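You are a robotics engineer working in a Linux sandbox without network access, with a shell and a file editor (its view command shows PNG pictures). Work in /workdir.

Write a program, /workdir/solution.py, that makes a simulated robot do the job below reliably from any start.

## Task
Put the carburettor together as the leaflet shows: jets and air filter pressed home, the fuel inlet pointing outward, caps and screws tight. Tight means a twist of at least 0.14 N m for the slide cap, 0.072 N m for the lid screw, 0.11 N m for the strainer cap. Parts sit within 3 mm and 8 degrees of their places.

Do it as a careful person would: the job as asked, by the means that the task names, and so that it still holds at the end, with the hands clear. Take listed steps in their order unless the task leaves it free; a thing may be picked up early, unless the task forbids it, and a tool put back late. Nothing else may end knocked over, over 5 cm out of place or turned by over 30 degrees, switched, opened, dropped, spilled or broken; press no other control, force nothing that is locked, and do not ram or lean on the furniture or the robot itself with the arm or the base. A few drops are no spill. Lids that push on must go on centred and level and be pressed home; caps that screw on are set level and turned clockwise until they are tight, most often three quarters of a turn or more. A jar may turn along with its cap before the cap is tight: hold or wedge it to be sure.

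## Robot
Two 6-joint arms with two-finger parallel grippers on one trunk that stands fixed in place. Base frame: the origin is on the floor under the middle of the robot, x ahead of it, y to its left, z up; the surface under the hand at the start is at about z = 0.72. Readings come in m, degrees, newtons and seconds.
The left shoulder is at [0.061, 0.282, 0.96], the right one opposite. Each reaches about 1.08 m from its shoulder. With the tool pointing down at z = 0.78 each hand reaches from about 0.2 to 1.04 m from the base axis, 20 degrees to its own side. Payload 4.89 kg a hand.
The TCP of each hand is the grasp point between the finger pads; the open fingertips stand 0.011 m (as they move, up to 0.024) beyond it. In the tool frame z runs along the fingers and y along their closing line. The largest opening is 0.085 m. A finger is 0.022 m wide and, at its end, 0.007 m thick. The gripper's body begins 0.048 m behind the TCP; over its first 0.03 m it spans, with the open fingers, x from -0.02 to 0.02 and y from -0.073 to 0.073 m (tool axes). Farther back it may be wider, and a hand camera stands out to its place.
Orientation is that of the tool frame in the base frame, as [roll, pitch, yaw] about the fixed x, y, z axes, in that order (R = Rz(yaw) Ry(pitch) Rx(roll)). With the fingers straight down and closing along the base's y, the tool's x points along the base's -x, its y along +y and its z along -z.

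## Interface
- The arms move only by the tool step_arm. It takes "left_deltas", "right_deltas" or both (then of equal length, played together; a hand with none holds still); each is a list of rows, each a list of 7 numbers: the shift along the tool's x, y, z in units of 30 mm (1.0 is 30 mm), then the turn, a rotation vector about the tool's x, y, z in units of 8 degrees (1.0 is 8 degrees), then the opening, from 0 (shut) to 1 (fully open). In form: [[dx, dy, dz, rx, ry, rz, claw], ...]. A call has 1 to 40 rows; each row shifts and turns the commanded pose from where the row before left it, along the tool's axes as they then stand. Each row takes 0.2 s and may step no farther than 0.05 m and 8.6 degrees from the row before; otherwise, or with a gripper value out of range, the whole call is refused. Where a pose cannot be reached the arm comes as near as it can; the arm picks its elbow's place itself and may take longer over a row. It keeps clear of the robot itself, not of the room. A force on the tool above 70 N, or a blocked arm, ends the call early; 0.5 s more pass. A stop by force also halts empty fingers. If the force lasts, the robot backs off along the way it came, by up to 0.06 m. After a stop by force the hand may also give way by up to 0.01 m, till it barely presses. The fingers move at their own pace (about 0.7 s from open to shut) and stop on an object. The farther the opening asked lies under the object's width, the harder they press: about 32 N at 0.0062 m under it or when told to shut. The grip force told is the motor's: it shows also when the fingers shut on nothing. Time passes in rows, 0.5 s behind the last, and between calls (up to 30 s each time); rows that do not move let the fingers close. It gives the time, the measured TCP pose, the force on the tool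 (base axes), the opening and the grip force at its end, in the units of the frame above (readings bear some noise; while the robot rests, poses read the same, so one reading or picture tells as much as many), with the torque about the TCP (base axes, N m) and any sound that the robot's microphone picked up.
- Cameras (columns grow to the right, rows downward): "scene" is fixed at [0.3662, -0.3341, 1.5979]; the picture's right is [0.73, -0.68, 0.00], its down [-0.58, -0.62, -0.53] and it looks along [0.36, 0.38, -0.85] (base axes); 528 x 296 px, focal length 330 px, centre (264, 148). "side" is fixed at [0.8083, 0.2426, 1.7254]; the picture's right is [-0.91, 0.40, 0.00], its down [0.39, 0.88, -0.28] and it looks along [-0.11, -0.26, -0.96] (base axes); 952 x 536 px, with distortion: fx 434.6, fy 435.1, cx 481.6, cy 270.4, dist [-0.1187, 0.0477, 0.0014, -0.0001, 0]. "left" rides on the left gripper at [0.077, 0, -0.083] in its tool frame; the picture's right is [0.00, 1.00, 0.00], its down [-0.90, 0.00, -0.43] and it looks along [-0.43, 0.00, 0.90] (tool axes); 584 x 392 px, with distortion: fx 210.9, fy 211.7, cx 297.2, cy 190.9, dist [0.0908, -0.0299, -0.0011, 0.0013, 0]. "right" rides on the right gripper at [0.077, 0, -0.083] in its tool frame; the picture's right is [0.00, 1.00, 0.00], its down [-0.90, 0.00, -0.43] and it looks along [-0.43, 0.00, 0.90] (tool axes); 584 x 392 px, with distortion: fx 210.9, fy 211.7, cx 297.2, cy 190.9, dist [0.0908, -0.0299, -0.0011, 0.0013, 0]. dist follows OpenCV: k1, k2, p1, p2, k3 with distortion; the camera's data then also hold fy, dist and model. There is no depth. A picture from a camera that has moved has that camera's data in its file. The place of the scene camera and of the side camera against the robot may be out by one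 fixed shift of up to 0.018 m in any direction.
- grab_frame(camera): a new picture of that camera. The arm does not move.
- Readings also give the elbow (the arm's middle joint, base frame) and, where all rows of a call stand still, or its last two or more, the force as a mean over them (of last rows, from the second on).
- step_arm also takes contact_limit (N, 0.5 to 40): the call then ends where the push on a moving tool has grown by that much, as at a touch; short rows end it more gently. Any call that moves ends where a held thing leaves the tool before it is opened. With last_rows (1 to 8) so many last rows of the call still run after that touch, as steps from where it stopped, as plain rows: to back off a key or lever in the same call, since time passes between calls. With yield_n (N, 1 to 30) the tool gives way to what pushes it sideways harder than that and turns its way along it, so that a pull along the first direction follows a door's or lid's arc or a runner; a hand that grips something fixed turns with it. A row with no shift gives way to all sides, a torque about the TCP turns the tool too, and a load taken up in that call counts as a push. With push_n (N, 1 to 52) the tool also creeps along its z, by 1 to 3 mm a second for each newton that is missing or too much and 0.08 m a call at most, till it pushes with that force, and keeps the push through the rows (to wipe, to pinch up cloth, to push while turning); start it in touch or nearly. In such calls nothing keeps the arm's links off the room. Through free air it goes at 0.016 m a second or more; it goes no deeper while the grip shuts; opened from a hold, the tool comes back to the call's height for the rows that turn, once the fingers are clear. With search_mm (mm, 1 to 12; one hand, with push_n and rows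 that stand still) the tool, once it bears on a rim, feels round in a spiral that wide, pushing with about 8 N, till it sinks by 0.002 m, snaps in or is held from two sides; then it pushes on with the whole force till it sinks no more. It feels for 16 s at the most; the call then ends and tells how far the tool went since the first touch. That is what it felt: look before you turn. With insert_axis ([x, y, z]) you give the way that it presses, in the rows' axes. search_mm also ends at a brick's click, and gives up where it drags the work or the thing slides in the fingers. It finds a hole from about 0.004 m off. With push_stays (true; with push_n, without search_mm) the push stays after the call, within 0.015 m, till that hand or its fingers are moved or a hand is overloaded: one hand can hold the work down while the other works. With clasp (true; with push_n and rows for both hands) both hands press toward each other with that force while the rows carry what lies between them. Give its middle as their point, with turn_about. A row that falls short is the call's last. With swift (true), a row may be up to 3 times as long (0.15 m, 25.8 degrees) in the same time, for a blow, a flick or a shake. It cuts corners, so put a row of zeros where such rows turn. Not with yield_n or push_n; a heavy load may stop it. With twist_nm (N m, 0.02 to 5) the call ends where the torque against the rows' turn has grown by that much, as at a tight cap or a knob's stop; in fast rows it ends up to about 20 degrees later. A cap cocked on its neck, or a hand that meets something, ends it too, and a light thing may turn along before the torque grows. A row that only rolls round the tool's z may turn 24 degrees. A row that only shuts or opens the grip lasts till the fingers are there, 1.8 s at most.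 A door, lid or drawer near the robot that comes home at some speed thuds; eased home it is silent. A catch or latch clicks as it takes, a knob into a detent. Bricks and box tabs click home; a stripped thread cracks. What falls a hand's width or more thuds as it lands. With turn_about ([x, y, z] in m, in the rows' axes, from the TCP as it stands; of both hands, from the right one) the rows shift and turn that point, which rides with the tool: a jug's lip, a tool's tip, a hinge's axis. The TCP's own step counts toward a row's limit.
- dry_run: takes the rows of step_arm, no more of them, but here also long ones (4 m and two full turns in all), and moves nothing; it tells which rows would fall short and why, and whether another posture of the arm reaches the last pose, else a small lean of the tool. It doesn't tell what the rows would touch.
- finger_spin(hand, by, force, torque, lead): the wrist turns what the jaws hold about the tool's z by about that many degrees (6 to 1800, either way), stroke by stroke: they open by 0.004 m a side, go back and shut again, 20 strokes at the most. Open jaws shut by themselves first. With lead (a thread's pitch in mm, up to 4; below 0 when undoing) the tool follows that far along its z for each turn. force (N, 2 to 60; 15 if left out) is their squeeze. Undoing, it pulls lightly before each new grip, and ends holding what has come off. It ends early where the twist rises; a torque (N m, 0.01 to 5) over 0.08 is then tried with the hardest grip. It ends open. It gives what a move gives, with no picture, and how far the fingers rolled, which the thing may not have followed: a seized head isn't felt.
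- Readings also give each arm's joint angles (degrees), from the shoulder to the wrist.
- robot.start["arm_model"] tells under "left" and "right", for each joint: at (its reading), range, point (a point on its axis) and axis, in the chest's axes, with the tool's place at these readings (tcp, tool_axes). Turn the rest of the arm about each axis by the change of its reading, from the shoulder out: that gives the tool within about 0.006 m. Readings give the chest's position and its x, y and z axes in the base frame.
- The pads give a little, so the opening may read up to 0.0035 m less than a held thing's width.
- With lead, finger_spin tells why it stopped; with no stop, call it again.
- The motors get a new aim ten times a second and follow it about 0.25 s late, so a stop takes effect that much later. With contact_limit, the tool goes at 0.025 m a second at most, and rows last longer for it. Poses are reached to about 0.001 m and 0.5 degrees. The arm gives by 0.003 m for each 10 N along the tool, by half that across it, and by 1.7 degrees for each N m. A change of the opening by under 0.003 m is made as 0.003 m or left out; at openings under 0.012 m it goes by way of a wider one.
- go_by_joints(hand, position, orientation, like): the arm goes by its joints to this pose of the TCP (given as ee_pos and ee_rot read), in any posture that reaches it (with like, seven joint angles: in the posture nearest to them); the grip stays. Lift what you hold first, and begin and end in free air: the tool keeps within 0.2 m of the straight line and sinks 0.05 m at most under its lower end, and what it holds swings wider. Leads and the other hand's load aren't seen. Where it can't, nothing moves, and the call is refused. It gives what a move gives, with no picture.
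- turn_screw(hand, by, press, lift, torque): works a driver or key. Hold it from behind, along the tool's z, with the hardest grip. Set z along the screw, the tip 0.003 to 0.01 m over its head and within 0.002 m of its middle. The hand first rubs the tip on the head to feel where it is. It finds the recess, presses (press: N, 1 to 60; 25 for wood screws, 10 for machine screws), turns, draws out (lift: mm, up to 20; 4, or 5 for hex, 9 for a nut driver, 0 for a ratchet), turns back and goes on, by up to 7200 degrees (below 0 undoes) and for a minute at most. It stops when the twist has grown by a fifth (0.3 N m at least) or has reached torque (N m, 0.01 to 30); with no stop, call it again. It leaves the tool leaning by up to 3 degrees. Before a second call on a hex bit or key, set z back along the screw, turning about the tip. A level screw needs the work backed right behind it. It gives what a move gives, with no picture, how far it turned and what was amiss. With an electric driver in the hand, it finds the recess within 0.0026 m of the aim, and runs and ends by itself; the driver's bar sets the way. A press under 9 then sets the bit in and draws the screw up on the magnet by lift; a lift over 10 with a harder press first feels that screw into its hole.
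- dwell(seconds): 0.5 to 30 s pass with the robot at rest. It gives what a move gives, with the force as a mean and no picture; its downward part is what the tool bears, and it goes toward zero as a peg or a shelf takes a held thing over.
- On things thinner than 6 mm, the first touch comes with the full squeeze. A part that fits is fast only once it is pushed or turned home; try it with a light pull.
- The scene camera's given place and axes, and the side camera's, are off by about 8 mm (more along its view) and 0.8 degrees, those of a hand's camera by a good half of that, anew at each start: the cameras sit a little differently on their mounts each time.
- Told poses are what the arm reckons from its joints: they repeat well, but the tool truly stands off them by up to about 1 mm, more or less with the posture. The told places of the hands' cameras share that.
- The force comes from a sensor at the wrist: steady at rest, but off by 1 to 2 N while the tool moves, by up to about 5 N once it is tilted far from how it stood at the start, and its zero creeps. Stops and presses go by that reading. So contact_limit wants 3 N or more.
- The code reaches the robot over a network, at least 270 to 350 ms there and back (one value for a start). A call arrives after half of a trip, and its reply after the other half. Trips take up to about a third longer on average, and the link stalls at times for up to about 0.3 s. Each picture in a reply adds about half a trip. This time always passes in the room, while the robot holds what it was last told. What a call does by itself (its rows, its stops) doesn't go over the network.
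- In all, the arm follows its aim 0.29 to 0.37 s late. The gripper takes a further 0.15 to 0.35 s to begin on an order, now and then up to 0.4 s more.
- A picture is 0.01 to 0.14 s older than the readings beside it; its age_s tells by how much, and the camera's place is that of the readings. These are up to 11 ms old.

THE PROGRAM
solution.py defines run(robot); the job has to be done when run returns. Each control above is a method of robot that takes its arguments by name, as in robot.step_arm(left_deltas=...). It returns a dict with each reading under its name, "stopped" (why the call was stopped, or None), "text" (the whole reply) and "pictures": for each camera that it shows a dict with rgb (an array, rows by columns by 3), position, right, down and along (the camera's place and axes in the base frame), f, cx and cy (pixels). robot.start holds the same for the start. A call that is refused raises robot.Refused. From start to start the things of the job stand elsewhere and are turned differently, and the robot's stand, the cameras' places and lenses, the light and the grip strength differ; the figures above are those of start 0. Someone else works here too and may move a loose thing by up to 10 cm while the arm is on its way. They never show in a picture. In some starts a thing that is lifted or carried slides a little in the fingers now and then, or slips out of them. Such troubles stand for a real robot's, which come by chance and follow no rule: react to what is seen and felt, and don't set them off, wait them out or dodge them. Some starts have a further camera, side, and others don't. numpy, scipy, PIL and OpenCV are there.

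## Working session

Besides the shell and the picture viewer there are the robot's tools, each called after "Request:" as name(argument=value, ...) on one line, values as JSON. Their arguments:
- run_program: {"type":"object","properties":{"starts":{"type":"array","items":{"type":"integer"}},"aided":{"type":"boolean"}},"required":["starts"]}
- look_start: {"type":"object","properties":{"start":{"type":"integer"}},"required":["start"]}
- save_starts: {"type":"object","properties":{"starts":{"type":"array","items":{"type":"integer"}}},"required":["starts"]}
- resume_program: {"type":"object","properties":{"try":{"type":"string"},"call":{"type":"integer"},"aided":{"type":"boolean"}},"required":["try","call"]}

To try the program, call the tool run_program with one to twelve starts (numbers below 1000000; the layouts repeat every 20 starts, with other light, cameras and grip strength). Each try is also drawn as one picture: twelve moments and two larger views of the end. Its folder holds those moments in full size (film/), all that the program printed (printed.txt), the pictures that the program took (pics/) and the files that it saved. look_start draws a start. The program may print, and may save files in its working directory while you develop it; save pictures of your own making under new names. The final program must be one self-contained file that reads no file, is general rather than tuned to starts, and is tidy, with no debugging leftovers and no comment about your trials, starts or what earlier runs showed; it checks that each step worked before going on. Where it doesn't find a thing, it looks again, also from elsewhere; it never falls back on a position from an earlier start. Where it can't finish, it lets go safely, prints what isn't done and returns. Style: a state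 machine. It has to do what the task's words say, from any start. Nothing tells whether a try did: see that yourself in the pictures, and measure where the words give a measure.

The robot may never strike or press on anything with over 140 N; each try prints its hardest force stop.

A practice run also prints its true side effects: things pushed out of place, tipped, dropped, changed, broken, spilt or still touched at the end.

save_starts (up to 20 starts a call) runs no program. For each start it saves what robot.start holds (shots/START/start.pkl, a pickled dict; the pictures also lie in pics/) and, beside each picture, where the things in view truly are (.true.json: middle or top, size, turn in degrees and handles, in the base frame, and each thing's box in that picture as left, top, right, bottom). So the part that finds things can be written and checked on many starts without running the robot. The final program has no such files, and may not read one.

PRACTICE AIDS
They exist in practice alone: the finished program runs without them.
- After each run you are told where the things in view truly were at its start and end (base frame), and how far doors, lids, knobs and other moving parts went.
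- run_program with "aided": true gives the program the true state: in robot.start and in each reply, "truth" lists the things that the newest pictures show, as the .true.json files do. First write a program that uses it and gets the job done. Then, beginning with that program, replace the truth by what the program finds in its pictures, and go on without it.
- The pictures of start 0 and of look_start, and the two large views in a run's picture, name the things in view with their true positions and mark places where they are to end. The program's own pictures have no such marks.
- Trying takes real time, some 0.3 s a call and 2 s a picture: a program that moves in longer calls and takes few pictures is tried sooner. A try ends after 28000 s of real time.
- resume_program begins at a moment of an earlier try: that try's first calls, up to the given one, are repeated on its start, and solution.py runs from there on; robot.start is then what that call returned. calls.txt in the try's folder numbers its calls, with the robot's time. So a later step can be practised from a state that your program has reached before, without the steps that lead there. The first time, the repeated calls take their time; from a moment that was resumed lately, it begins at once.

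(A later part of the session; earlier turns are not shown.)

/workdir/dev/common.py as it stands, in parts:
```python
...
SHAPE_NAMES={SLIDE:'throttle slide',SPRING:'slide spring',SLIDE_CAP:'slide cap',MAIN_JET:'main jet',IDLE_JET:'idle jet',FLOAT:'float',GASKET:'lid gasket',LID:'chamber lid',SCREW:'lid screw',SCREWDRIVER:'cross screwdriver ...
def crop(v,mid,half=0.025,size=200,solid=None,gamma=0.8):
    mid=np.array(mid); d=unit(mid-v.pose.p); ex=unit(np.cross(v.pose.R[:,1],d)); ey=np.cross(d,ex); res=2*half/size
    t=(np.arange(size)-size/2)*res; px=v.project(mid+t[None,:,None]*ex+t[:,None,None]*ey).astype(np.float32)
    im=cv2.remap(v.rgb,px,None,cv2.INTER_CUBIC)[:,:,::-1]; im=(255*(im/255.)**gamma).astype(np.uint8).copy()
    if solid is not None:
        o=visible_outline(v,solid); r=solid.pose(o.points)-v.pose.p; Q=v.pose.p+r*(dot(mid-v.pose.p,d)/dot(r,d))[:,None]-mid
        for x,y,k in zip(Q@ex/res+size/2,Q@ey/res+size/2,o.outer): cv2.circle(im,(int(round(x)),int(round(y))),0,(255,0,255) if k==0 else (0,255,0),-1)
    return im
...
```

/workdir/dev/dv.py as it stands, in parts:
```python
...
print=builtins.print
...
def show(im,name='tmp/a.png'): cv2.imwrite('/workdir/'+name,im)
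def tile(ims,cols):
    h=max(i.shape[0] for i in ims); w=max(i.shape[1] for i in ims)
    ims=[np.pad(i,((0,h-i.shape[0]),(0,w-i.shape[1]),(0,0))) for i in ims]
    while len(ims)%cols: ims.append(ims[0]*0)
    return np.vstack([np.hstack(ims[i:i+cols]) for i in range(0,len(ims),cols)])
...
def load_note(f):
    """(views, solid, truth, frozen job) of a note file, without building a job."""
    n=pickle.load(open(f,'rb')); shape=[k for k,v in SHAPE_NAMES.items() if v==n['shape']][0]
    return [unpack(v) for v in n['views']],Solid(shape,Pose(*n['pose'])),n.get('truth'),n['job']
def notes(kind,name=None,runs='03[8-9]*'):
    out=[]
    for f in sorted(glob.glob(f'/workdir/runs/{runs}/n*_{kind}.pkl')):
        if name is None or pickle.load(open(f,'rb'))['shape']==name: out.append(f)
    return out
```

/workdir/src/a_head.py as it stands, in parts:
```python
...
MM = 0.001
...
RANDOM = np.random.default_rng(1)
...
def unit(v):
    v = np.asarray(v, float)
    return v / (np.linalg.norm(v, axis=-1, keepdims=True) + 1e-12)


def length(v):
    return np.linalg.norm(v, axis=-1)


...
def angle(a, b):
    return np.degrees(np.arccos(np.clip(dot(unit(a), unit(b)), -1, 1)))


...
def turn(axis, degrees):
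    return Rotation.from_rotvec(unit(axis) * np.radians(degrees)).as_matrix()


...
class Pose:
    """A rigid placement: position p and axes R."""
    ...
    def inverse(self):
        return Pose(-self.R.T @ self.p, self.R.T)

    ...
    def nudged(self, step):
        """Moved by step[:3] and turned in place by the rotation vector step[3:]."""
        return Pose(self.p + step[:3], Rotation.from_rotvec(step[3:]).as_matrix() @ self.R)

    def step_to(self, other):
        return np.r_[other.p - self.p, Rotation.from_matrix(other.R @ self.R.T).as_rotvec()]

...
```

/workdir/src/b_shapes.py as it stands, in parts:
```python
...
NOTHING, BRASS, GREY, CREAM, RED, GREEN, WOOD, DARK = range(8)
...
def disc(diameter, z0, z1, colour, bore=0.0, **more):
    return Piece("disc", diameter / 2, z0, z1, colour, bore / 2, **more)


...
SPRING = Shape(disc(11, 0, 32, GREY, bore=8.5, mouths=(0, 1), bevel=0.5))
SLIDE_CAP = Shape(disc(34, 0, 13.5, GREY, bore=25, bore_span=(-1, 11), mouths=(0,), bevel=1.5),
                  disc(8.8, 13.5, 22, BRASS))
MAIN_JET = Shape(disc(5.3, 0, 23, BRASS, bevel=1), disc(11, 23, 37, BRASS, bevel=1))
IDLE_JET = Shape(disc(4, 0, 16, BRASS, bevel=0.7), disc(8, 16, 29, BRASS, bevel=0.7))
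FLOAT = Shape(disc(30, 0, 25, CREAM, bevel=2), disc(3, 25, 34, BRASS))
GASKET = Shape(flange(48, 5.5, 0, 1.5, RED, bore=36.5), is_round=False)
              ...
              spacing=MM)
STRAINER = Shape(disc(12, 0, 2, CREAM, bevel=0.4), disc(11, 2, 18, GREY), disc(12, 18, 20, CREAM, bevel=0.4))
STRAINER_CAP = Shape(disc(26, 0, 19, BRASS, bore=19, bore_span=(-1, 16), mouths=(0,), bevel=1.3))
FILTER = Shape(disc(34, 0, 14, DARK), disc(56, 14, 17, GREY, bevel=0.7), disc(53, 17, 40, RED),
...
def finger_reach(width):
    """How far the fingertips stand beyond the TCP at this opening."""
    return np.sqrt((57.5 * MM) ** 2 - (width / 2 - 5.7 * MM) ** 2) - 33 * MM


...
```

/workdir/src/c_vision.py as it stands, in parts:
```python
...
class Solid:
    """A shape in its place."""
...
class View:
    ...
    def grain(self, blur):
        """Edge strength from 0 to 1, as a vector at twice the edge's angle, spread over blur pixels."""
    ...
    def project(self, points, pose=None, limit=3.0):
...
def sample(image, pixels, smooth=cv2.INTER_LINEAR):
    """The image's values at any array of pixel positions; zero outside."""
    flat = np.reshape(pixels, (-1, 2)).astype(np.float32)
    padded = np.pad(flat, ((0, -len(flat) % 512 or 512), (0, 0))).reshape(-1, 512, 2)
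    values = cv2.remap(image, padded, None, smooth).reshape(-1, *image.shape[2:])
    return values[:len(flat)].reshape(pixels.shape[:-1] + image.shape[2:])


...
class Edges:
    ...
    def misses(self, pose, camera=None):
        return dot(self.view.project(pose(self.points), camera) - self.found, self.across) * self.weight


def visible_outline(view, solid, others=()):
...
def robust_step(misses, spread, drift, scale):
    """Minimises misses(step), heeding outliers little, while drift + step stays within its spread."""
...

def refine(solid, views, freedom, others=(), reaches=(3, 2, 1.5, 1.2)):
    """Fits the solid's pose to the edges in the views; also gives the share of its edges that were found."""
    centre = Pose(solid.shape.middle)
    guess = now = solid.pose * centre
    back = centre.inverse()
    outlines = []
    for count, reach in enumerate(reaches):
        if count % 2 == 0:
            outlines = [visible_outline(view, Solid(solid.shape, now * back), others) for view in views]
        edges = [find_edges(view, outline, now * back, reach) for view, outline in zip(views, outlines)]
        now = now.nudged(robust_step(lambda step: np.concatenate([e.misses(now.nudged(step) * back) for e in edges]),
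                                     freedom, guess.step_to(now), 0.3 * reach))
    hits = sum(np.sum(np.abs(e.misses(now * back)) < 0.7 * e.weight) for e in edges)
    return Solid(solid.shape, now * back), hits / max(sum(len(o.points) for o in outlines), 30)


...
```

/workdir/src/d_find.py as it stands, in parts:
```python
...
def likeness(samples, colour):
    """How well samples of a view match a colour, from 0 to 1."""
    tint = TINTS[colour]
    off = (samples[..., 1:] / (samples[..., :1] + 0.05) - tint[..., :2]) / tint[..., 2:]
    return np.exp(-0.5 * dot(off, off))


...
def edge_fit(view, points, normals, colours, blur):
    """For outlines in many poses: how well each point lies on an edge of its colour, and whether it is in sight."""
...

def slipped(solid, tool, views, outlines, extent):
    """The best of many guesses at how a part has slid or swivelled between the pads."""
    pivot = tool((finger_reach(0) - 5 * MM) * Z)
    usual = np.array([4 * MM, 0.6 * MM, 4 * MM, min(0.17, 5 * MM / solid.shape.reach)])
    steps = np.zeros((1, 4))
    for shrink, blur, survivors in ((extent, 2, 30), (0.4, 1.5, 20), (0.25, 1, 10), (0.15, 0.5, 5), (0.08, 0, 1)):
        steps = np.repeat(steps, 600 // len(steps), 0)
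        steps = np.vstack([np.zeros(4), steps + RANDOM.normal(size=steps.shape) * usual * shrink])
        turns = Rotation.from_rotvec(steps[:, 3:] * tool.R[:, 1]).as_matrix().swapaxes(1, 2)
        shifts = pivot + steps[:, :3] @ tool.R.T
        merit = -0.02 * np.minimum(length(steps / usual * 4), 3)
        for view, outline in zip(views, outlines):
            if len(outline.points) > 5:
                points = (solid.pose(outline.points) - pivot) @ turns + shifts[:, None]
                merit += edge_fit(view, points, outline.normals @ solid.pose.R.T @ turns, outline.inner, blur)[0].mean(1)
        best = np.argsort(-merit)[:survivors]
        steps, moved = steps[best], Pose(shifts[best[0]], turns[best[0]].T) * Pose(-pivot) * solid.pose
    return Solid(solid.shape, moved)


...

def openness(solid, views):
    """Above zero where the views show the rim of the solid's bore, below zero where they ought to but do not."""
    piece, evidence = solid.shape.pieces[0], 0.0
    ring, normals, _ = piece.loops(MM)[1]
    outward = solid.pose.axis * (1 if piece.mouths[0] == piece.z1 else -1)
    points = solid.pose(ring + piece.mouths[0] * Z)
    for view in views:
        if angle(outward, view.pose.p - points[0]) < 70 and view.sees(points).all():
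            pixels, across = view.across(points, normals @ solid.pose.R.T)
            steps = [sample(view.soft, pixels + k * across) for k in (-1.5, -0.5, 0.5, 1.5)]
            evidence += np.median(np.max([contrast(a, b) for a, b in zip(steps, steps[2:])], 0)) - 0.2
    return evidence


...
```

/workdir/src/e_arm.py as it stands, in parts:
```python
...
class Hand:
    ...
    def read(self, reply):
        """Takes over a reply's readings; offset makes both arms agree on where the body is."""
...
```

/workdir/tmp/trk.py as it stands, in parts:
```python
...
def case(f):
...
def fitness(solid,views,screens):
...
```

```bash
cd /workdir && python3 - <<'E'
import re
def sub(f,a,b,n=1):
    s=open(f).read(); assert s.count(a)>=1,(f,a); open(f,'w').write(s.replace(a,b) if n==0 else s.replace(a,b,n))
sub('src/c_vision.py','''def refine(solid, views, freedom, others=(), reaches=(3, 2, 1.5, 1.2)):
    """Fits the solid's pose to the edges in the views; also gives the share of its edges that were found."""
    centre = Pose(solid.shape.middle)
    guess = now = solid.pose * centre
    back = centre.inverse()
    outlines = []
''','''def refine(solid, views, freedom, others=(), reaches=(3, 2, 1.5, 1.2), axes=np.eye(3)):
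    """Fits the solid's pose to the edges in the views; also gives the share of its edges that were found.

    The freedom tells how far it may shift along, and turn about, each of the axes.
    """
    centre = Pose(solid.shape.middle)
    guess = now = solid.pose * centre
    back, basis = centre.inverse(), np.kron(np.eye(2), axes)
    outlines = []
''')
sub('src/c_vision.py','''        now = now.nudged(robust_step(lambda step: np.concatenate([e.misses(now.nudged(step) * back) for e in edges]),
                                     freedom, guess.step_to(now), 0.3 * reach))
''','''        step = robust_step(lambda s: np.concatenate([e.misses(now.nudged(basis @ s) * back) for e in edges]),
                           freedom, guess.step_to(now) @ basis, 0.3 * reach)
        now = now.nudged(basis @ step)
''')
s=open('src/d_find.py').read()
a=s.index('def slipped('); b=s.index('def openness(')
s=s[:a]+'''def fitness(solid, views, screens):
    """How clearly the views show the solid's edges and colours: near zero by chance, 0.1 to 0.5 where it is."""
    outlines = [(view, visible_outline(view, solid, screens)) for view in views]
    fits = [edge_fit(view, solid.pose(outline.points)[None], outline.normals[None] @ solid.pose.R.T, outline.inner, 0)[0]
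            for view, outline in outlines if len(outline.points)]
    return sum(fit.sum() for fit in fits) / max(sum(fit.size for fit in fits), 40)


def slipped(solid, tool, views, outlines, slide, swivel):
    """The best of many guesses at how a part has moved between the pads, given how far it may slide and swivel."""
    pivot = tool((finger_reach(0) - 5 * MM) * Z)
    usual = np.array([slide, 0.8 * MM, slide, np.radians(swivel) * min(1, 0.03 / solid.shape.reach)])
    steps = np.zeros((1, 4))
    for shrink, blur, survivors in ((1, 2, 30), (0.4, 1.5, 20), (0.25, 1, 10), (0.15, 0.5, 5), (0.08, 0, 1)):
        steps = np.repeat(steps, 600 // len(steps), 0)
        steps = steps + RANDOM.normal(size=steps.shape) * usual * shrink
        turns = Rotation.from_rotvec(steps[:, 3:] * tool.R[:, 1]).as_matrix().swapaxes(1, 2)
        shifts = pivot + steps[:, :3] @ tool.R.T
        merit = -0.02 * (steps[:, 1] / MM) ** 2
        for view, outline in zip(views, outlines):
            if len(outline.points) > 5:
                points = (solid.pose(outline.points) - pivot) @ turns + shifts[:, None]
                merit += edge_fit(view, points, outline.normals @ solid.pose.R.T @ turns, outline.inner, blur)[0].mean(1)
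        best = np.argsort(-merit)[:survivors]
        steps, moved = steps[best], Pose(shifts[best[0]], turns[best[0]].T) * Pose(-pivot) * solid.pose
    return Solid(solid.shape, moved)


def track(solid, tool, views, screens):
    """Finds a held part again, trusting that it sits as before unless the views clearly say otherwise."""
    def merit(fit):
        seen, share = fit
        slide, swivel = length(seen.middle - solid.middle), angle(seen.pose.axis, solid.pose.axis)
        return (fitness(seen, views, screens) + 0.2 * share - np.clip(0.015 * (slide / MM - 1.5), 0, 0.06)
                - np.clip(0.02 * (swivel - 1), 0, 0.09))

    outlines = [visible_outline(view, solid, screens) for view in views]
    outlines = [outline[::len(outline.points) // 80 + 1] for outline in outlines]
    guesses = [solid] + [slipped(solid, tool, views, outlines, slide * MM, swivel)
                         for slide, swivel in ((1.5, 0), (5, 0), (1.5, 7), (3, 16), (7, 20))]
    freedom = np.r_[MM, MM, MM, np.radians([0.3, 0.4, 1])]
    return max((refine(guess, views, freedom, screens, (2, 1.5, 1.2, 1.2), tool.R) for guess in guesses), key=merit)


'''+s[b:]
open('src/d_find.py','w').write(s)
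sub('src/b_shapes.py','disc(30, 0, 25, CREAM, bevel=2), disc(3, 25, 34, BRASS)','disc(30, 0, 24, CREAM, bevel=1.2), disc(3, 24, 34, BRASS)')
sub('src/b_shapes.py','mouths=(0,), bevel=1.5),\n                  disc(8.8, 13.5, 22, BRASS)','mouths=(0,), bevel=1.0),\n                  disc(9.6, 13.5, 22, BRASS)')
sub('src/b_shapes.py','disc(11, 2, 18, GREY)','disc(11.5, 2, 18, GREY)')
sub('src/b_shapes.py','disc(26, 0, 19, BRASS','disc(26, 0, 18.7, BRASS')
E
cat > tmp/trk2.py <<'E'
import sys
exec(open('tmp/trk.py').read().split("if __name__")[0])
fs=notes('held')+notes('passing')
for f in fs[int(sys.argv[1])::2]:
    name,hand,views,screens,seen,t=case(f)
    t0=time.time(); h0,s0=track(hand.held,hand.pose,views,screens); dt=time.time()-t0
    line=f"{name[9:]:18s} {SHAPE_NAMES[seen.shape]:16s} tilt {angle(h0.pose.axis,Z):4.1f}/{t['tilt']} err {((h0.middle-t['centre'])*1e3).round(1)} share {s0:.2f} fit {fitness(h0,views,screens):.2f} {dt:.1f}s|"
    pivot=hand.pose((finger_reach(0)-5*MM)*Z)
    for deg,dx,dz in ((0,0,-4),(0,4,0),(10,0,0),(-15,2,-2)):
        deg*=min(1,0.03/h0.shape.reach)
        g=Solid(h0.shape,Pose(pivot+hand.pose.R@[dx*MM,0,dz*MM],turn(hand.pose.R[:,1],deg))*Pose(-pivot)*h0.pose)
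        h1,s1=track(g,hand.pose,views,screens)
        line+=f" {length(h1.pose.p-h0.pose.p)*1e3:.1f}mm/{angle(h1.pose.axis,h0.pose.axis):.0f}"
    print(line,flush=True)
E
export OMP_NUM_THREADS=1; (python3 tmp/trk2.py 0 > tmp/trk0.out 2>&1 & python3 tmp/trk2.py 1 > tmp/trk1.out 2>&1; wait); cat tmp/trk0.out tmp/trk1.out | sort -k2,3 | sed 's/  */ /g' | cut -c1-200
```

```text
 ~~~~~^^^^^^^^^^^^^^^^^^^^^^^^^^^^^^^^^^^
 ~~~~~^^^^^^^^^^^^^^^^^^^^^^^^^^^^^^^^^^^
 File "/workdir/src/d_find.py", line 188, in track
 File "/workdir/src/d_find.py", line 188, in track
 File "/workdir/tmp/trk2.py", line 6, in <module>
 File "/workdir/tmp/trk2.py", line 6, in <module>
Traceback (most recent call last):
Traceback (most recent call last):
ValueError: The truth value of an array with more than one element is ambiguous. Use a.any() or a.all()
ValueError: The truth value of an array with more than one element is ambiguous. Use a.any() or a.all()
 t0=time.time(); h0,s0=track(hand.held,hand.pose,views,screens); dt=time.time()-t0
 t0=time.time(); h0,s0=track(hand.held,hand.pose,views,screens); dt=time.time()-t0
 return max((refine(guess, views, freedom, screens, (2, 1.5, 1.2, 1.2), tool.R) for guess in guesses), key=merit)
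 return max((refine(guess, views, freedom, screens, (2, 1.5, 1.2, 1.2), tool.R) for guess in guesses), key=merit)
```

```bash
cd /workdir && sed -i 's/split("if __name__")/split("def fitness")/' tmp/trk2.py && export OMP_NUM_THREADS=1; time (python3 tmp/trk2.py 0 > tmp/trk0.out 2>&1 & python3 tmp/trk2.py 1 > tmp/trk1.out 2>&1; wait); cat tmp/trk0.out tmp/trk1.out | sort -k2,3 | sed 's/  */ /g' | cut -c1-200
```

```text
27/n0868_held air filter tilt 0.5/0 err [-1.8 0.9 -2.2] share 0.46 fit 0.27 2.9s| 0.4mm/0 0.4mm/0 0.3mm/0 0.3mm/0
29/n0958_held air filter tilt 0.4/0 err [-0.5 0.6 1.1] share 0.46 fit 0.19 2.7s| 0.4mm/0 0.6mm/1 3.5mm/9 1.4mm/2
25/n0488_held chamber lid tilt 0.1/0 err [-0.1 -0.3 -0.2] share 0.71 fit 0.21 2.9s| 0.0mm/0 0.0mm/0 0.0mm/0 0.0mm/0
26/n0456_held chamber lid tilt 0.3/0 err [ 0.8 -0.1 -0.3] share 0.73 fit 0.16 2.9s| 0.0mm/0 0.1mm/0 0.1mm/0 0.1mm/0
27/n0456_held chamber lid tilt 0.2/1 err [-0. 0.6 -0.1] share 0.76 fit 0.19 3.0s| 0.1mm/0 0.1mm/0 0.1mm/0 0.1mm/0
29/n0515_held chamber lid tilt 0.2/0 err [0.2 0.5 0.3] share 0.69 fit 0.12 2.8s| 0.0mm/0 0.1mm/0 0.1mm/0 0.0mm/0
27/n0653_held cross screwdriver tilt 0.4/86 err [ 1.5 3.4 -0.2] share 0.65 fit 0.12 3.3s| 3.1mm/1 2.7mm/1 4.8mm/3 8.6mm/4
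27/n0683_held cross screwdriver tilt 0.6/87 err [1.9 2.9 0.7] share 0.58 fit 0.11 3.1s| 0.9mm/0 1.1mm/0 5.4mm/2 6.4mm/3
29/n0726_held cross screwdriver tilt 0.2/86 err [3.2 3.5 0.7] share 0.63 fit 0.05 3.4s| 2.5mm/1 0.9mm/0 5.4mm/2 7.5mm/4
29/n0742_held cross screwdriver tilt 1.2/87 err [2.9 3.2 0.1] share 0.55 fit 0.08 3.5s| 4.0mm/0 1.0mm/0 7.3mm/3 4.5mm/3
29/n0770_held cross screwdriver tilt 0.4/87 err [ 2.6 3.3 -0.3] share 0.61 fit 0.05 3.1s| 3.6mm/0 0.4mm/0 6.9mm/3 10.4mm/4
25/n0417_held float tilt 1.0/0 err [ 0.5 0.6 -0.6] share 0.54 fit 0.29 1.6s| 0.7mm/1 0.9mm/0 3.4mm/10 0.5mm/1
26/n0379_held float tilt 0.3/0 err [-0.1 0.4 1. ] share 0.66 fit 0.17 1.7s| 0.0mm/0 0.0mm/0 1.8mm/10 1.9mm/15
27/n0380_held float tilt 0.3/0 err [-0.4 -0.3 -1.8] share 0.63 fit 0.18 1.8s| 2.7mm/0 2.4mm/1 2.3mm/3 2.3mm/2
28/n0381_held float tilt 0.9/1 err [ 0.4 -0.5 -1.2] share 0.61 fit 0.15 1.7s| 2.0mm/1 1.9mm/1 3.7mm/10 2.6mm/15
29/n0435_held float tilt 0.4/1 err [-0.8 0.1 -2.1] share 0.57 fit 0.20 1.9s| 2.4mm/2 7.7mm/0 6.2mm/10 2.4mm/2
27/n0761_held fuel strainer tilt 0.3/0 err [ 0. 0.7 -0.6] share 0.75 fit 0.14 1.6s| 0.1mm/0 0.2mm/0 0.2mm/0 11.1mm/15
29/n0850_held fuel strainer tilt 0.1/0 err [-0.2 0.4 1.3] share 0.57 fit 0.13 1.6s| 0.1mm/0 0.1mm/2 3.3mm/10 3.2mm/15
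25/n0377_held idle jet tilt 0.5/0 err [-0.1 -0.2 -0.8] share 0.82 fit 0.36 1.6s| 0.1mm/0 0.1mm/1 0.3mm/2 0.2mm/2
26/n0340_held idle jet tilt 0.3/1 err [-0.2 0.2 0.3] share 0.75 fit 0.25 1.5s| 0.0mm/0 0.0mm/0 0.0mm/0 0.1mm/0
27/n0343_held idle jet tilt 0.6/1 err [-0.8 0.3 -1.1] share 0.77 fit 0.21 1.5s| 0.1mm/0 0.1mm/0 0.2mm/0 0.2mm/0
28/n0343_held idle jet tilt 0.9/0 err [ 0.4 -0.4 -0. ] share 0.75 fit 0.25 1.5s| 0.1mm/0 0.1mm/0 0.2mm/0 0.3mm/1
29/n0396_held idle jet tilt 1.1/0 err [-0.3 0.1 0.7] share 0.93 fit 0.31 1.6s| 0.2mm/1 0.1mm/1 0.2mm/1 0.1mm/0
25/n0453_held lid gasket tilt 0.3/1 err [ 0.1 0.5 -0. ] share 0.72 fit 0.60 1.9s| 0.0mm/0 0.0mm/0 0.0mm/0 0.2mm/0
26/n0413_held lid gasket tilt 0.7/0 err [ 0.7 -1. -0.6] share 0.66 fit 0.54 1.8s| 0.1mm/0 0.1mm/0 0.1mm/0 0.2mm/0
27/n0414_held lid gasket tilt 0.8/2 err [-0.9 0.2 -0.6] share 0.72 fit 0.60 1.6s| 0.0mm/0 0.0mm/0 0.0mm/0 0.0mm/0
28/n0414_held lid gasket tilt 1.2/2 err [ 0.7 -1.6 -0.9] share 0.67 fit 0.59 1.8s| 0.0mm/0 0.0mm/0 0.0mm/0 0.1mm/0
29/n0475_held lid gasket tilt 0.2/2 err [-0.4 1. -0.6] share 0.74 fit 0.60 1.8s| 1.2mm/2 0.9mm/1 1.0mm/1 1.1mm/2
25/n0550_held lid screw tilt 0.2/0 err [ 0.4 0.5 -2.3] share 0.60 fit 0.17 1.7s| 1.5mm/0 0.4mm/2 3.1mm/10 6.0mm/15
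25/n0611_held lid screw tilt 0.3/1 err [ 0.8 -0.2 -2.7] share 0.73 fit 0.16 1.5s| 0.5mm/0 0.0mm/0 2.1mm/10 1.6mm/5
25/n0616_held lid screw tilt 0.1/7 err [ 0.1 -0.3 -0.3] share 0.63 fit 0.34 1.6s| 0.0mm/0 0.0mm/0 2.6mm/10 4.0mm/15
27/n0541_held lid screw tilt 0.6/2 err [ 0.1 -0.7 -1.7] share 0.64 fit 0.21 1.6s| 0.2mm/0 0.3mm/0 2.6mm/10 5.3mm/15
27/n0596_held lid screw tilt 0.4/4 err [-0.3 -0.7 -1.2] share 0.59 fit 0.19 1.6s| 0.3mm/1 0.3mm/0 2.1mm/10 0.1mm/0
29/n0577_held lid screw tilt 0.2/1 err [-0.8 0.7 -1. ] share 0.60 fit 0.20 1.6s| 3.7mm/0 3.6mm/0 1.2mm/10 3.6mm/15
29/n0666_held lid screw tilt 2.8/1 err [-1.2 0.4 -1. ] share 0.62 fit 0.12 1.7s| 0.1mm/0 0.0mm/0 0.9mm/10 3.7mm/15
25/n0290_held main jet tilt 0.2/1 err [-0.9 -0.2 -0.1] share 0.73 fit 0.33 1.5s| 0.1mm/0 0.1mm/0 0.1mm/0 0.1mm/0
26/n0283_held main jet tilt 0.4/0 err [-0.1 -0. 1.3] share 0.68 fit 0.34 1.5s| 1.3mm/0 0.8mm/0 1.3mm/0 1.1mm/0
27/n0289_held main jet tilt 0.2/0 err [-1.4 0.8 -0.6] share 0.61 fit 0.34 1.6s| 0.1mm/0 0.1mm/0 0.1mm/0 0.4mm/0
28/n0285_held main jet tilt 1.0/0 err [-0.2 -0.4 0. ] share 0.73 fit 0.36 1.5s| 0.1mm/0 0.1mm/1 0.1mm/0 0.1mm/0
29/n0322_held main jet tilt 0.1/1 err [0.4 0.9 0.2] share 0.71 fit 0.34 1.7s| 0.2mm/0 0.2mm/0 0.3mm/1 0.4mm/0
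25/n0186_held slide cap tilt 1.3/0 err [ 0.2 0.1 -0.4] share 0.70 fit 0.33 2.1s| 0.0mm/0 0.1mm/0 0.6mm/2 0.0mm/0
26/n0198_held slide cap tilt 0.3/1 err [ 0.6 -0.2 -0.4] share 0.67 fit 0.29 1.9s| 0.1mm/0 0.2mm/0 0.4mm/2 0.1mm/0
27/n0191_held slide cap tilt 0.2/0 err [-1.1 -0.3 -0.3] share 0.64 fit 0.33 1.9s| 0.0mm/0 0.1mm/0 0.3mm/3 0.1mm/2
28/n0190_held slide cap tilt 0.2/0 err [ 1. -1.3 -1. ] share 0.62 fit 0.32 1.9s| 0.0mm/0 0.1mm/0 1.0mm/4 0.8mm/3
29/n0195_held slide cap tilt 0.2/0 err [-0.2 -0.5 0.2] share 0.67 fit 0.24 2.0s| 0.1mm/0 0.1mm/0 0.1mm/2 0.2mm/2
25/n0147_held slide spring tilt 0.3/1 err [ 0.2 -0.9 -0.5] share 0.69 fit 0.16 1.5s| 0.1mm/1 0.1mm/0 1.0mm/10 0.5mm/4
26/n0161_held slide spring tilt 0.2/1 err [ 0.6 -0.5 -0.4] share 0.60 fit 0.10 1.5s| 0.1mm/0 0.3mm/1 0.7mm/10 13.1mm/15
27/n0156_held slide spring tilt 0.2/1 err [-1.2 -0. -0.6] share 0.73 fit 0.18 1.8s| 0.1mm/0 0.0mm/0 1.5mm/10 0.8mm/15
28/n0153_held slide spring tilt 0.0/1 err [ 0.3 -1.4 0. ] share 0.62 fit 0.13 1.6s| 0.1mm/1 0.1mm/0 0.6mm/10 0.7mm/15
29/n0154_held slide spring tilt 0.2/1 err [-0.2 0.1 0.2] share 0.69 fit 0.23 1.6s| 0.0mm/0 0.1mm/0 0.1mm/1 0.1mm/1
27/n0801_held strainer cap tilt 0.1/0 err [ 0.3 0.4 -1.1] share 0.55 fit 0.20 1.8s| 0.2mm/0 0.1mm/0 2.3mm/10 1.5mm/15
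29/n0887_held strainer cap tilt 1.2/0 err [ 0.3 -0. -0.5] share 0.72 fit 0.30 1.4s| 0.1mm/0 0.1mm/0 1.6mm/10 3.0mm/15
24/n0117_held throttle slide tilt 0.3/0 err [ 0.1 -0.4 -0.6] share 0.81 fit 0.34 1.7s| 0.3mm/1 0.2mm/1 0.3mm/1 0.2mm/0
25/n0104_held throttle slide tilt 1.6/0 err [-0.1 -0.2 0.3] share 0.78 fit 0.40 1.7s| 0.1mm/1 0.1mm/0 0.1mm/1 0.0mm/0
26/n0122_held throttle slide tilt 1.4/0 err [ 0.9 -0.7 -0.2] share 0.78 fit 0.37 1.6s| 0.1mm/1 0.1mm/0 0.1mm/0 0.0mm/0
27/n0118_held throttle slide tilt 0.2/0 err [-0.4 -0.3 -0.4] share 0.80 fit 0.40 1.7s| 0.4mm/2 0.3mm/1 0.4mm/2 0.3mm/1
28/n0120_held throttle slide tilt 2.4/0 err [-0. -1.1 0. ] share 0.70 fit 0.39 1.7s| 0.1mm/0 0.1mm/0 0.0mm/0 0.1mm/0
29/n0116_held throttle slide tilt 0.1/1 err [0. 0.4 0.8] share 0.72 fit 0.36 1.8s| 0.5mm/2 0.6mm/2 0.6mm/2 0.5mm/1
27/n0636_passing cross screwdriver tilt 42.9/44 err [-0.9 2.3 -2.5] share 0.75 fit 0.10 3.1s| 0.8mm/0 7.3mm/1 9.3mm/1 1.1mm/0
27/n0716_passing cross screwdriver tilt 44.4/42 err [-1.3 3.1 -1.5] share 0.71 fit 0.20 2.2s| 0.7mm/0 1.2mm/1 0.6mm/0 0.5mm/0
29/n0707_passing cross screwdriver tilt 42.7/44 err [-0.1 2.9 -2.3] share 0.71 fit 0.09 2.9s| 7.7mm/1 7.5mm/1 7.4mm/1 0.7mm/0
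29/n0800_passing cross screwdriver tilt 44.7/42 err [-0.2 4. -0.9] share 0.62 fit 0.14 2.5s| 1.5mm/0 1.6mm/1 6.1mm/2 5.5mm/2
25/n0359_passing idle jet tilt 45.0/43 err [-0.5 0.2 -0.9] share 0.87 fit 0.39 1.0s| 0.8mm/1 0.2mm/0 0.9mm/2 1.4mm/4
26/n0321_passing idle jet tilt 44.3/46 err [-0.1 -0.3 -0.5] share 0.84 fit 0.42 1.0s| 0.1mm/0 0.5mm/1 0.4mm/1 0.4mm/1
27/n0326_passing idle jet tilt 45.7/42 err [-0.1 -1.2 -0.6] share 0.75 fit 0.38 0.8s| 0.6mm/1 0.4mm/0 1.8mm/4 0.4mm/1
28/n0325_passing idle jet tilt 44.8/46 err [-0.6 -0.8 -0.8] share 0.89 fit 0.38 0.8s| 0.6mm/1 0.1mm/0 0.1mm/0 1.7mm/4
29/n0381_passing idle jet tilt 41.1/40 err [ 0.1 0.9 -0.6] share 0.70 fit 0.39 0.9s| 0.6mm/0 0.3mm/0 1.7mm/4 1.4mm/3
25/n0534_passing lid screw tilt 40.3/37 err [-0. 0.1 0. ] share 0.72 fit 0.31 1.0s| 0.0mm/0 0.1mm/0 1.5mm/6 0.4mm/2
25/n0590_passing lid screw tilt 40.5/41 err [-0.5 0.7 0.4] share 0.63 fit 0.26 0.9s| 0.4mm/1 0.1mm/0 2.8mm/10 4.2mm/15
26/n0533_passing lid screw tilt 40.5/41 err [-0.1 9.4 -2.1] share 0.62 fit 0.29 0.5s| 16.0mm/0 0.3mm/0 3.4mm/10 4.3mm/15
26/n0539_passing lid screw tilt 40.4/41 err [ 0. 10.2 -2.4] share 0.67 fit 0.31 0.5s| 0.3mm/0 0.2mm/0 2.1mm/7 4.4mm/15
26/n0569_passing lid screw tilt 40.3/39 err [-0.6 9.9 -2.5] share 0.62 fit 0.27 0.5s| 15.4mm/0 0.1mm/0 3.3mm/10 4.2mm/15
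26/n0575_passing lid screw tilt 41.7/39 err [-0.4 10. -2.7] share 0.60 fit 0.29 0.6s| 15.5mm/0 0.4mm/1 3.1mm/10 1.3mm/5
27/n0521_passing lid screw tilt 40.3/39 err [-0.7 -0.1 -0.1] share 0.75 fit 0.30 1.0s| 0.1mm/0 0.0mm/0 2.8mm/10 4.3mm/15
27/n0582_passing lid screw tilt 40.2/33 err [-0.8 1.4 0.8] share 0.58 fit 0.26 1.1s| 0.4mm/0 0.7mm/0 2.8mm/9 4.3mm/15
29/n0559_passing lid screw tilt 40.0/39 err [0.5 0.2 0.3] share 0.67 fit 0.31 1.0s| 1.2mm/0 1.2mm/0 2.9mm/10 4.5mm/15
29/n0646_passing lid screw tilt 40.5/39 err [ 1.2 1.1 -0.5] share 0.68 fit 0.26 1.0s| 0.1mm/0 0.3mm/1 2.9mm/10 4.0mm/15
25/n0272_passing main jet tilt 41.8/42 err [ 0.1 -0.6 -0.3] share 0.84 fit 0.37 1.0s| 0.2mm/0 0.4mm/0 0.3mm/0 1.2mm/2
26/n0263_passing main jet tilt 41.8/42 err [-0.6 0.5 0.6] share 0.82 fit 0.34 1.0s| 0.1mm/0 0.4mm/0 0.2mm/0 0.6mm/1
27/n0269_passing main jet tilt 42.4/43 err [-1.5 0.5 0. ] share 0.84 fit 0.33 0.9s| 0.6mm/0 0.5mm/0 0.9mm/1 1.5mm/3
28/n0269_passing main jet tilt 41.9/42 err [-0. -1.4 -0. ] share 0.86 fit 0.34 0.8s| 0.6mm/1 0.1mm/0 0.6mm/1 0.6mm/1
29/n0302_passing main jet tilt 41.8/42 err [-0.4 0.7 0.3] share 0.82 fit 0.33 0.9s| 0.6mm/1 0.4mm/1 0.7mm/1 1.4mm/2
real	5m46.795s
user	11m24.409s
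sys	0m0.436s
```

```bash
cd /workdir && cat > tmp/ed.py <<'E'
def sub(f,a,b,n=1):
    f=f if '/' in f else [g for g in __import__('glob').glob('/workdir/src/*.py') if g.split('/')[-1].startswith(f)][0]
    s=open(f).read(); assert s.count(a)>=1,(f,a[:80]); assert n==0 or s.count(a)==1,('several',f,a[:80]); open(f,'w').write(s.replace(a,b))
def between(f,a,b,new):
    f=f if '/' in f else [g for g in __import__('glob').glob('/workdir/src/*.py') if g.split('/')[-1].startswith(f)][0]
    s=open(f).read(); i=s.index(a); j=s.index(b,i+1) if b else len(s); open(f,'w').write(s[:i]+new+s[j:])
E
python3 - <<'E'
exec(open('/workdir/tmp/ed.py').read())
sub('d','''        return (fitness(seen, views, screens) + 0.2 * share - np.clip(0.015 * (slide / MM - 1.5), 0, 0.06)
                - np.clip(0.02 * (swivel - 1), 0, 0.09))

    outlines = [visible_outline(view, solid, screens) for view in views]
''','''        return (weight * (fitness(seen, views, screens) + 0.3 * share) - np.clip(0.015 * (slide / MM - 1.5), 0, 0.06)
                - np.clip(0.025 * (swivel - 0.7), 0, 0.09))

    outlines = [visible_outline(view, solid, screens) for view in views]
    weight = np.sqrt(max(sum(len(outline.points) for outline in outlines), 100) / 100)
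''')
sub('d','steps = np.repeat(steps, 600 // len(steps), 0)','steps = np.repeat(steps, 1200 // len(steps), 0)')
E
sed -i 's/^for f in fs\[/fs=[f for f in fs if len(sys.argv)<3 or any(k in pickle.load(open(f,"rb"))["shape"] for k in sys.argv[2:])]\nfor f in fs[/' tmp/trk2.py
export OMP_NUM_THREADS=1; time (python3 tmp/trk2.py 0 driver float "r cap" > tmp/trk0.out 2>&1 & python3 tmp/trk2.py 1 driver float "r cap" > tmp/trk1.out 2>&1; wait); cat tmp/trk0.out tmp/trk1.out | sort -k2,3 | sed 's/  */ /g' | cut -c1-200
python3 - <<'E'
exec(open('/workdir/dev/dv.py').read())
ims=[]
for f in ['038_start29/n0770_held','038_start29/n0742_held','038_start27/n0653_held']:
    views,solid,truth,job=load_note('/workdir/runs/'+f+'.pkl')
    for v in views:
        ims+= [crop(v,solid.pose([0,0,0.04]),0.07,400,solid)]
    ims+=[crop(views[1],solid.pose([0,0,0.005]),0.02,400,solid)]
show(tile(ims,3))
E
```

```text
27/n0653_held cross screwdriver tilt 0.4/86 err [ 1.5 3.4 -0.2] share 0.65 fit 0.12 4.2s| 3.2mm/1 0.1mm/0 4.6mm/3 8.6mm/4
27/n0683_held cross screwdriver tilt 0.6/87 err [2. 3. 0.7] share 0.58 fit 0.11 3.9s| 0.9mm/0 1.0mm/0 5.2mm/2 6.3mm/3
29/n0726_held cross screwdriver tilt 0.2/86 err [3.2 3.5 0.6] share 0.60 fit 0.05 4.1s| 2.5mm/0 11.0mm/0 4.8mm/2 8.2mm/4
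29/n0742_held cross screwdriver tilt 0.5/87 err [2.2 3.8 0.2] share 0.63 fit 0.04 4.2s| 2.5mm/0 1.3mm/0 5.4mm/3 6.7mm/3
29/n0770_held cross screwdriver tilt 0.4/87 err [ 2.6 3.4 -0.3] share 0.62 fit 0.05 4.0s| 0.3mm/0 0.3mm/0 4.2mm/2 10.7mm/4
25/n0417_held float tilt 0.2/0 err [ 0.6 0.5 -0.7] share 0.54 fit 0.28 2.2s| 0.8mm/2 0.9mm/1 0.9mm/1 1.0mm/1
26/n0379_held float tilt 0.3/0 err [-0.2 0.4 1. ] share 0.65 fit 0.17 2.3s| 0.0mm/0 0.0mm/0 2.0mm/10 0.5mm/4
27/n0380_held float tilt 0.3/0 err [-0.4 -0.3 -1.8] share 0.63 fit 0.18 2.4s| 2.3mm/3 2.4mm/2 2.3mm/3 2.4mm/1
28/n0381_held float tilt 0.1/1 err [ 0.4 -0.6 -1.4] share 0.59 fit 0.14 2.4s| 2.3mm/1 2.3mm/1 2.3mm/3 2.4mm/1
29/n0435_held float tilt 0.4/1 err [-0.8 0.1 -2.1] share 0.57 fit 0.20 2.5s| 7.6mm/0 7.7mm/0 6.2mm/10 2.3mm/2
27/n0801_held strainer cap tilt 0.1/0 err [ 0.3 0.4 -1.1] share 0.56 fit 0.20 2.1s| 0.2mm/0 0.0mm/0 2.3mm/10 1.4mm/15
29/n0887_held strainer cap tilt 0.7/0 err [ 0.4 -0.1 -0.4] share 0.73 fit 0.31 2.0s| 0.0mm/0 0.1mm/0 1.5mm/10 3.1mm/15
27/n0636_passing cross screwdriver tilt 42.5/44 err [-1. 3.2 -2.5] share 0.64 fit 0.11 4.0s| 8.9mm/1 8.9mm/1 9.4mm/1 9.3mm/1
27/n0716_passing cross screwdriver tilt 44.5/42 err [-1.3 3.2 -1.7] share 0.70 fit 0.20 3.2s| 1.0mm/1 0.6mm/0 0.6mm/0 1.0mm/0
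29/n0707_passing cross screwdriver tilt 42.8/44 err [-0. 2.8 -2.2] share 0.69 fit 0.09 4.0s| 7.5mm/1 7.8mm/1 7.3mm/1 7.8mm/1
29/n0800_passing cross screwdriver tilt 44.7/42 err [-0.2 4. -0.8] share 0.61 fit 0.14 3.2s| 1.5mm/0 1.9mm/1 5.8mm/2 6.1mm/2
real	2m14.646s
user	4m6.626s
sys	0m0.556s
```

View /workdir/tmp/a.png

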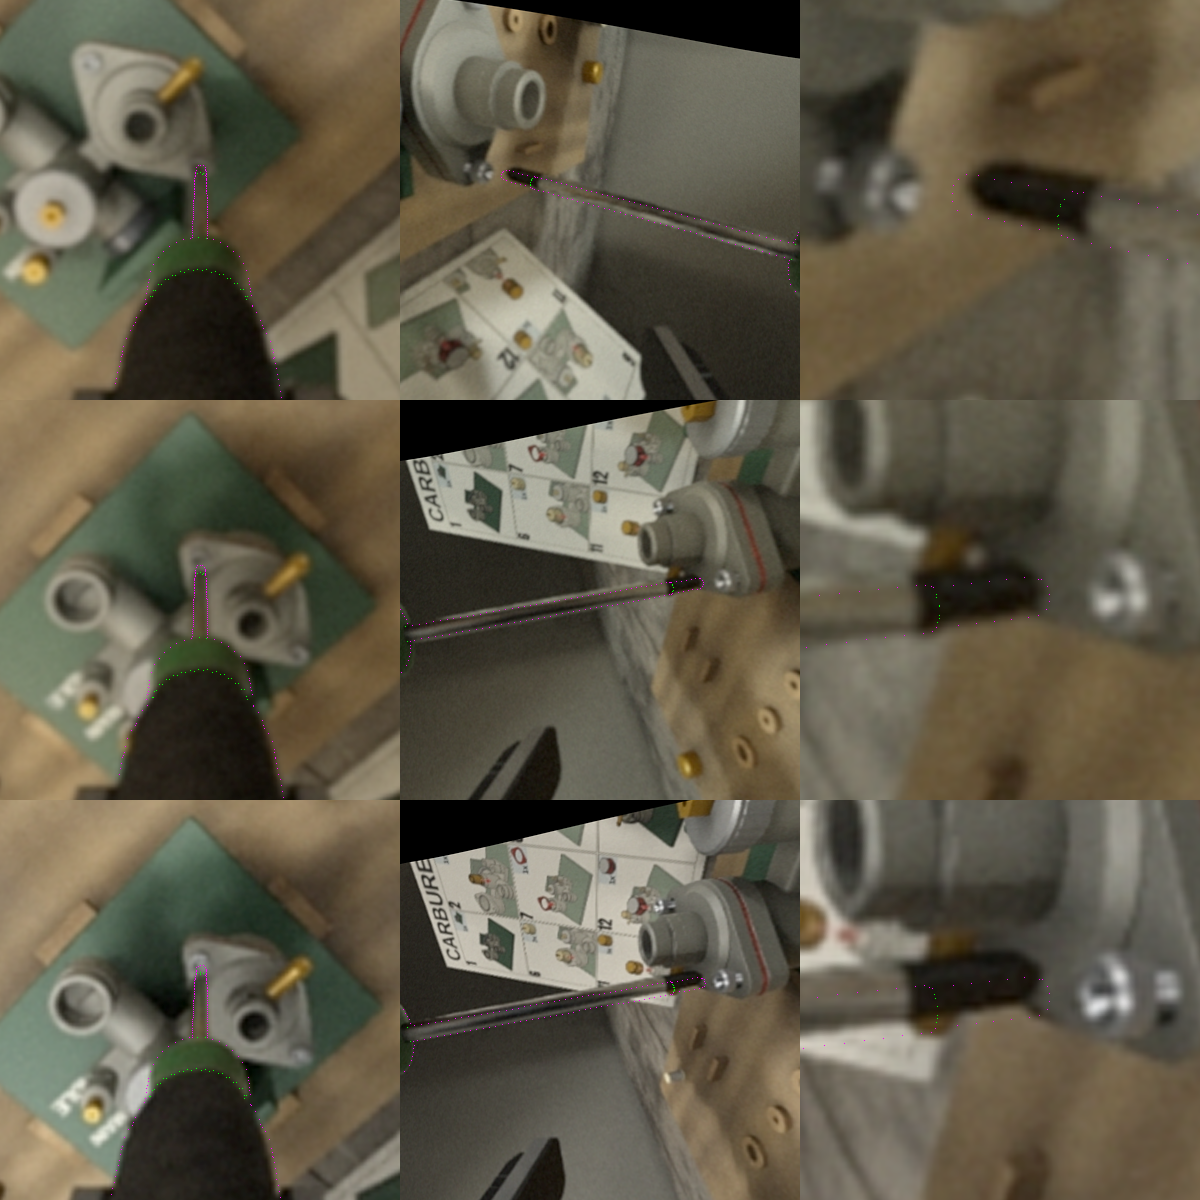

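```bash
cd /workdir && cat > tmp/tints.py <<'E'
exec(open('/workdir/dev/dv.py').read())
import collections
D=collections.defaultdict(list)
for f in notes('locate')+notes('held')+notes('passing'):
    views,solid,truth,job=load_note(f)
    for v in views:
        o=visible_outline(v,solid)
        if len(o.points)<5: continue
        P=solid.pose(o.points); N=o.normals@solid.pose.R.T
        inward=N*(-1.4*length(v.pose.p-P[0])/v.focal[0])
        pix,inner=v.project(P),v.project(P+inward)
        x,y=np.moveaxis(unit(inner-pix),-1,0); g=sample(v.grain(0),pix)
        edge=np.maximum(g[:,0]*(x*x-y*y)+g[:,1]*2*x*y,0)
        s=sample(v.soft,inner); ok=sample(v.clear,inner)>0.5
        for c in set(o.inner):
            k=ok&(o.inner==c)
            D[SHAPE_NAMES[solid.shape],int(c)].append(np.c_[s[k,0],s[k,1:]/(s[k,:1]+0.05),edge[k],likeness(s[k],c),o.outer[k]==0])
names='NOTHING BRASS GREY CREAM RED GREEN WOOD DARK'.split()
for (n,c),L in sorted(D.items(),key=lambda k:k[0][::-1]):
    A=np.vstack(L); q=lambda j:np.percentile(A[:,j],[15,50,85]).round(2)
    print(f'{n:18s}{names[c]:6s} n={len(A):5d} L{q(0)} rg{q(1)} bg{q(2)} edge {A[:,3].mean():.2f} like {A[:,4].mean():.2f} silh {A[:,5].mean():.2f}')
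E
python3 tmp/tints.py; grep -h " locate " runs/038_*/log.txt | grep err | awk '{print $4,$5,$6}' | sort -n | head -30
```

```text
chamber lid       BRASS  n=  576 L[0.41 0.59 0.86] rg[0.05 0.13 0.19] bg[-0.54 -0.45 -0.26] edge 0.60 like 0.73 silh 0.65
float             BRASS  n=  282 L[0.12 0.6  0.79] rg[-0.04  0.14  0.2 ] bg[-0.55 -0.48  0.1 ] edge 0.43 like 0.64 silh 0.27
idle jet          BRASS  n= 2452 L[0.29 0.66 1.03] rg[-0.01  0.11  0.19] bg[-0.54 -0.45 -0.04] edge 0.50 like 0.68 silh 0.84
main jet          BRASS  n= 3855 L[0.33 0.72 1.1 ] rg[0.01 0.12 0.2 ] bg[-0.55 -0.44 -0.22] edge 0.52 like 0.71 silh 0.84
slide cap         BRASS  n=  375 L[0.07 0.42 0.9 ] rg[-0.04  0.07  0.17] bg[-0.53 -0.3   0.06] edge 0.47 like 0.47 silh 0.21
strainer cap      BRASS  n=  877 L[0.27 0.55 0.77] rg[0.03 0.16 0.22] bg[-0.54 -0.45 -0.13] edge 0.57 like 0.70 silh 0.79
throttle slide    BRASS  n= 3469 L[0.16 0.52 0.81] rg[0.05 0.17 0.28] bg[-0.58 -0.43 -0.24] edge 0.59 like 0.67 silh 0.68
air filter        GREY   n= 2897 L[0.39 0.78 1.13] rg[-0.15 -0.09  0.07] bg[0.05 0.22 0.32] edge 0.49 like 0.57 silh 0.58
chamber lid       GREY   n= 7427 L[0.26 0.53 0.93] rg[-0.15 -0.12 -0.06] bg[0.03 0.16 0.23] edge 0.46 like 0.56 silh 0.37
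cross screwdriver GREY   n= 2404 L[0.36 0.53 0.83] rg[-0.14 -0.08 -0.02] bg[-0.03  0.1   0.25] edge 0.51 like 0.41 silh 0.97
fuel strainer     GREY   n=  442 L[0.26 0.47 0.77] rg[-0.1  -0.06 -0.02] bg[-0.07  0.05  0.14] edge 0.42 like 0.25 silh 0.57
lid screw         GREY   n= 6311 L[0.25 0.6  1.06] rg[-0.16 -0.12 -0.04] bg[0.05 0.23 0.33] edge 0.39 like 0.67 silh 0.78
slide cap         GREY   n= 3295 L[0.24 0.67 1.17] rg[-0.15 -0.11 -0.01] bg[-0.01  0.18  0.28] edge 0.53 like 0.56 silh 0.60
slide spring      GREY   n= 3252 L[0.37 0.72 1.12] rg[-0.14 -0.09  0.01] bg[-0.03  0.16  0.28] edge 0.34 like 0.50 silh 0.77
float             CREAM  n= 3168 L[0.46 0.87 1.3 ] rg[-0.1  -0.06 -0.  ] bg[-0.11 -0.01  0.08] edge 0.48 like 0.60 silh 0.66
fuel strainer     CREAM  n=  389 L[0.19 0.86 1.31] rg[-0.11 -0.09 -0.05] bg[-0.01  0.06  0.13] edge 0.49 like 0.80 silh 0.79
air filter        RED    n=  613 L[0.11 0.36 0.7 ] rg[-0.08  0.39  0.88] bg[-0.1   0.02  0.2 ] edge 0.57 like 0.47 silh 0.15
lid gasket        RED    n= 5116 L[0.29 0.6  0.88] rg[0.45 0.6  0.71] bg[-0.07 -0.01  0.04] edge 0.74 like 0.83 silh 0.89
cross screwdriver GREEN  n= 2326 L[0.33 0.59 0.91] rg[-0.59 -0.44 -0.14] bg[-0.39 -0.24  0.08] edge 0.56 like 0.39 silh 0.67
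air filter        DARK   n=  118 L[0.03 0.05 0.67] rg[-0.15 -0.02  0.06] bg[-0.15 -0.04  0.27] edge 0.38 like 0.65 silh 0.68
cross screwdriver DARK   n= 2855 L[0.19 0.37 0.7 ] rg[-0.51 -0.06  0.01] bg[-0.27  0.01  0.15] edge 0.43 like 0.66 silh 0.82
-0.01 | err
0.13 | err
0.13 | err
0.13 | err
0.14 | err
0.17 0.64 0.21
0.18 0.57 0.70
0.18 0.58 2.05
0.18 0.59 0.37
0.19 0.70 1.79
0.20 0.77 0.31
0.21 0.65 0.43
0.23 0.63 0.80
0.24 0.64 0.65
0.24 0.64 0.76
0.26 0.55 0.52
0.27 0.65 0.21
0.28 0.46 25.13
0.29 0.59 0.24
0.29 0.64 0.21
0.29 0.71 7.58
0.29 0.75 0.59
0.29 0.80 0.56
0.30 0.80 1.12
0.31 0.63 2.02
0.31 0.69 1.08
0.32 0.46 24.64
0.32 0.65 6.07
0.32 0.72 0.48
0.32 0.73 0.41
```

```bash
cd /workdir && python3 - <<'E'
exec(open('/workdir/dev/dv.py').read())
ims=[]
fs=notes('locate','cross screwdriver')[:1]+notes('passing','cross screwdriver')
print(fs)
for f in fs:
    views,solid,truth,job=load_note(f)
    for v in views:
        ims+= [crop(v,solid.pose([0,0,0.155]),0.065,400,solid)]
show(tile(ims,4))
E
```

```text
['/workdir/runs/038_start27/n0618_locate.pkl', '/workdir/runs/038_start27/n0636_passing.pkl', '/workdir/runs/038_start27/n0716_passing.pkl', '/workdir/runs/038_start29/n0707_passing.pkl', '/workdir/runs/038_start29/n0800_passing.pkl']
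```

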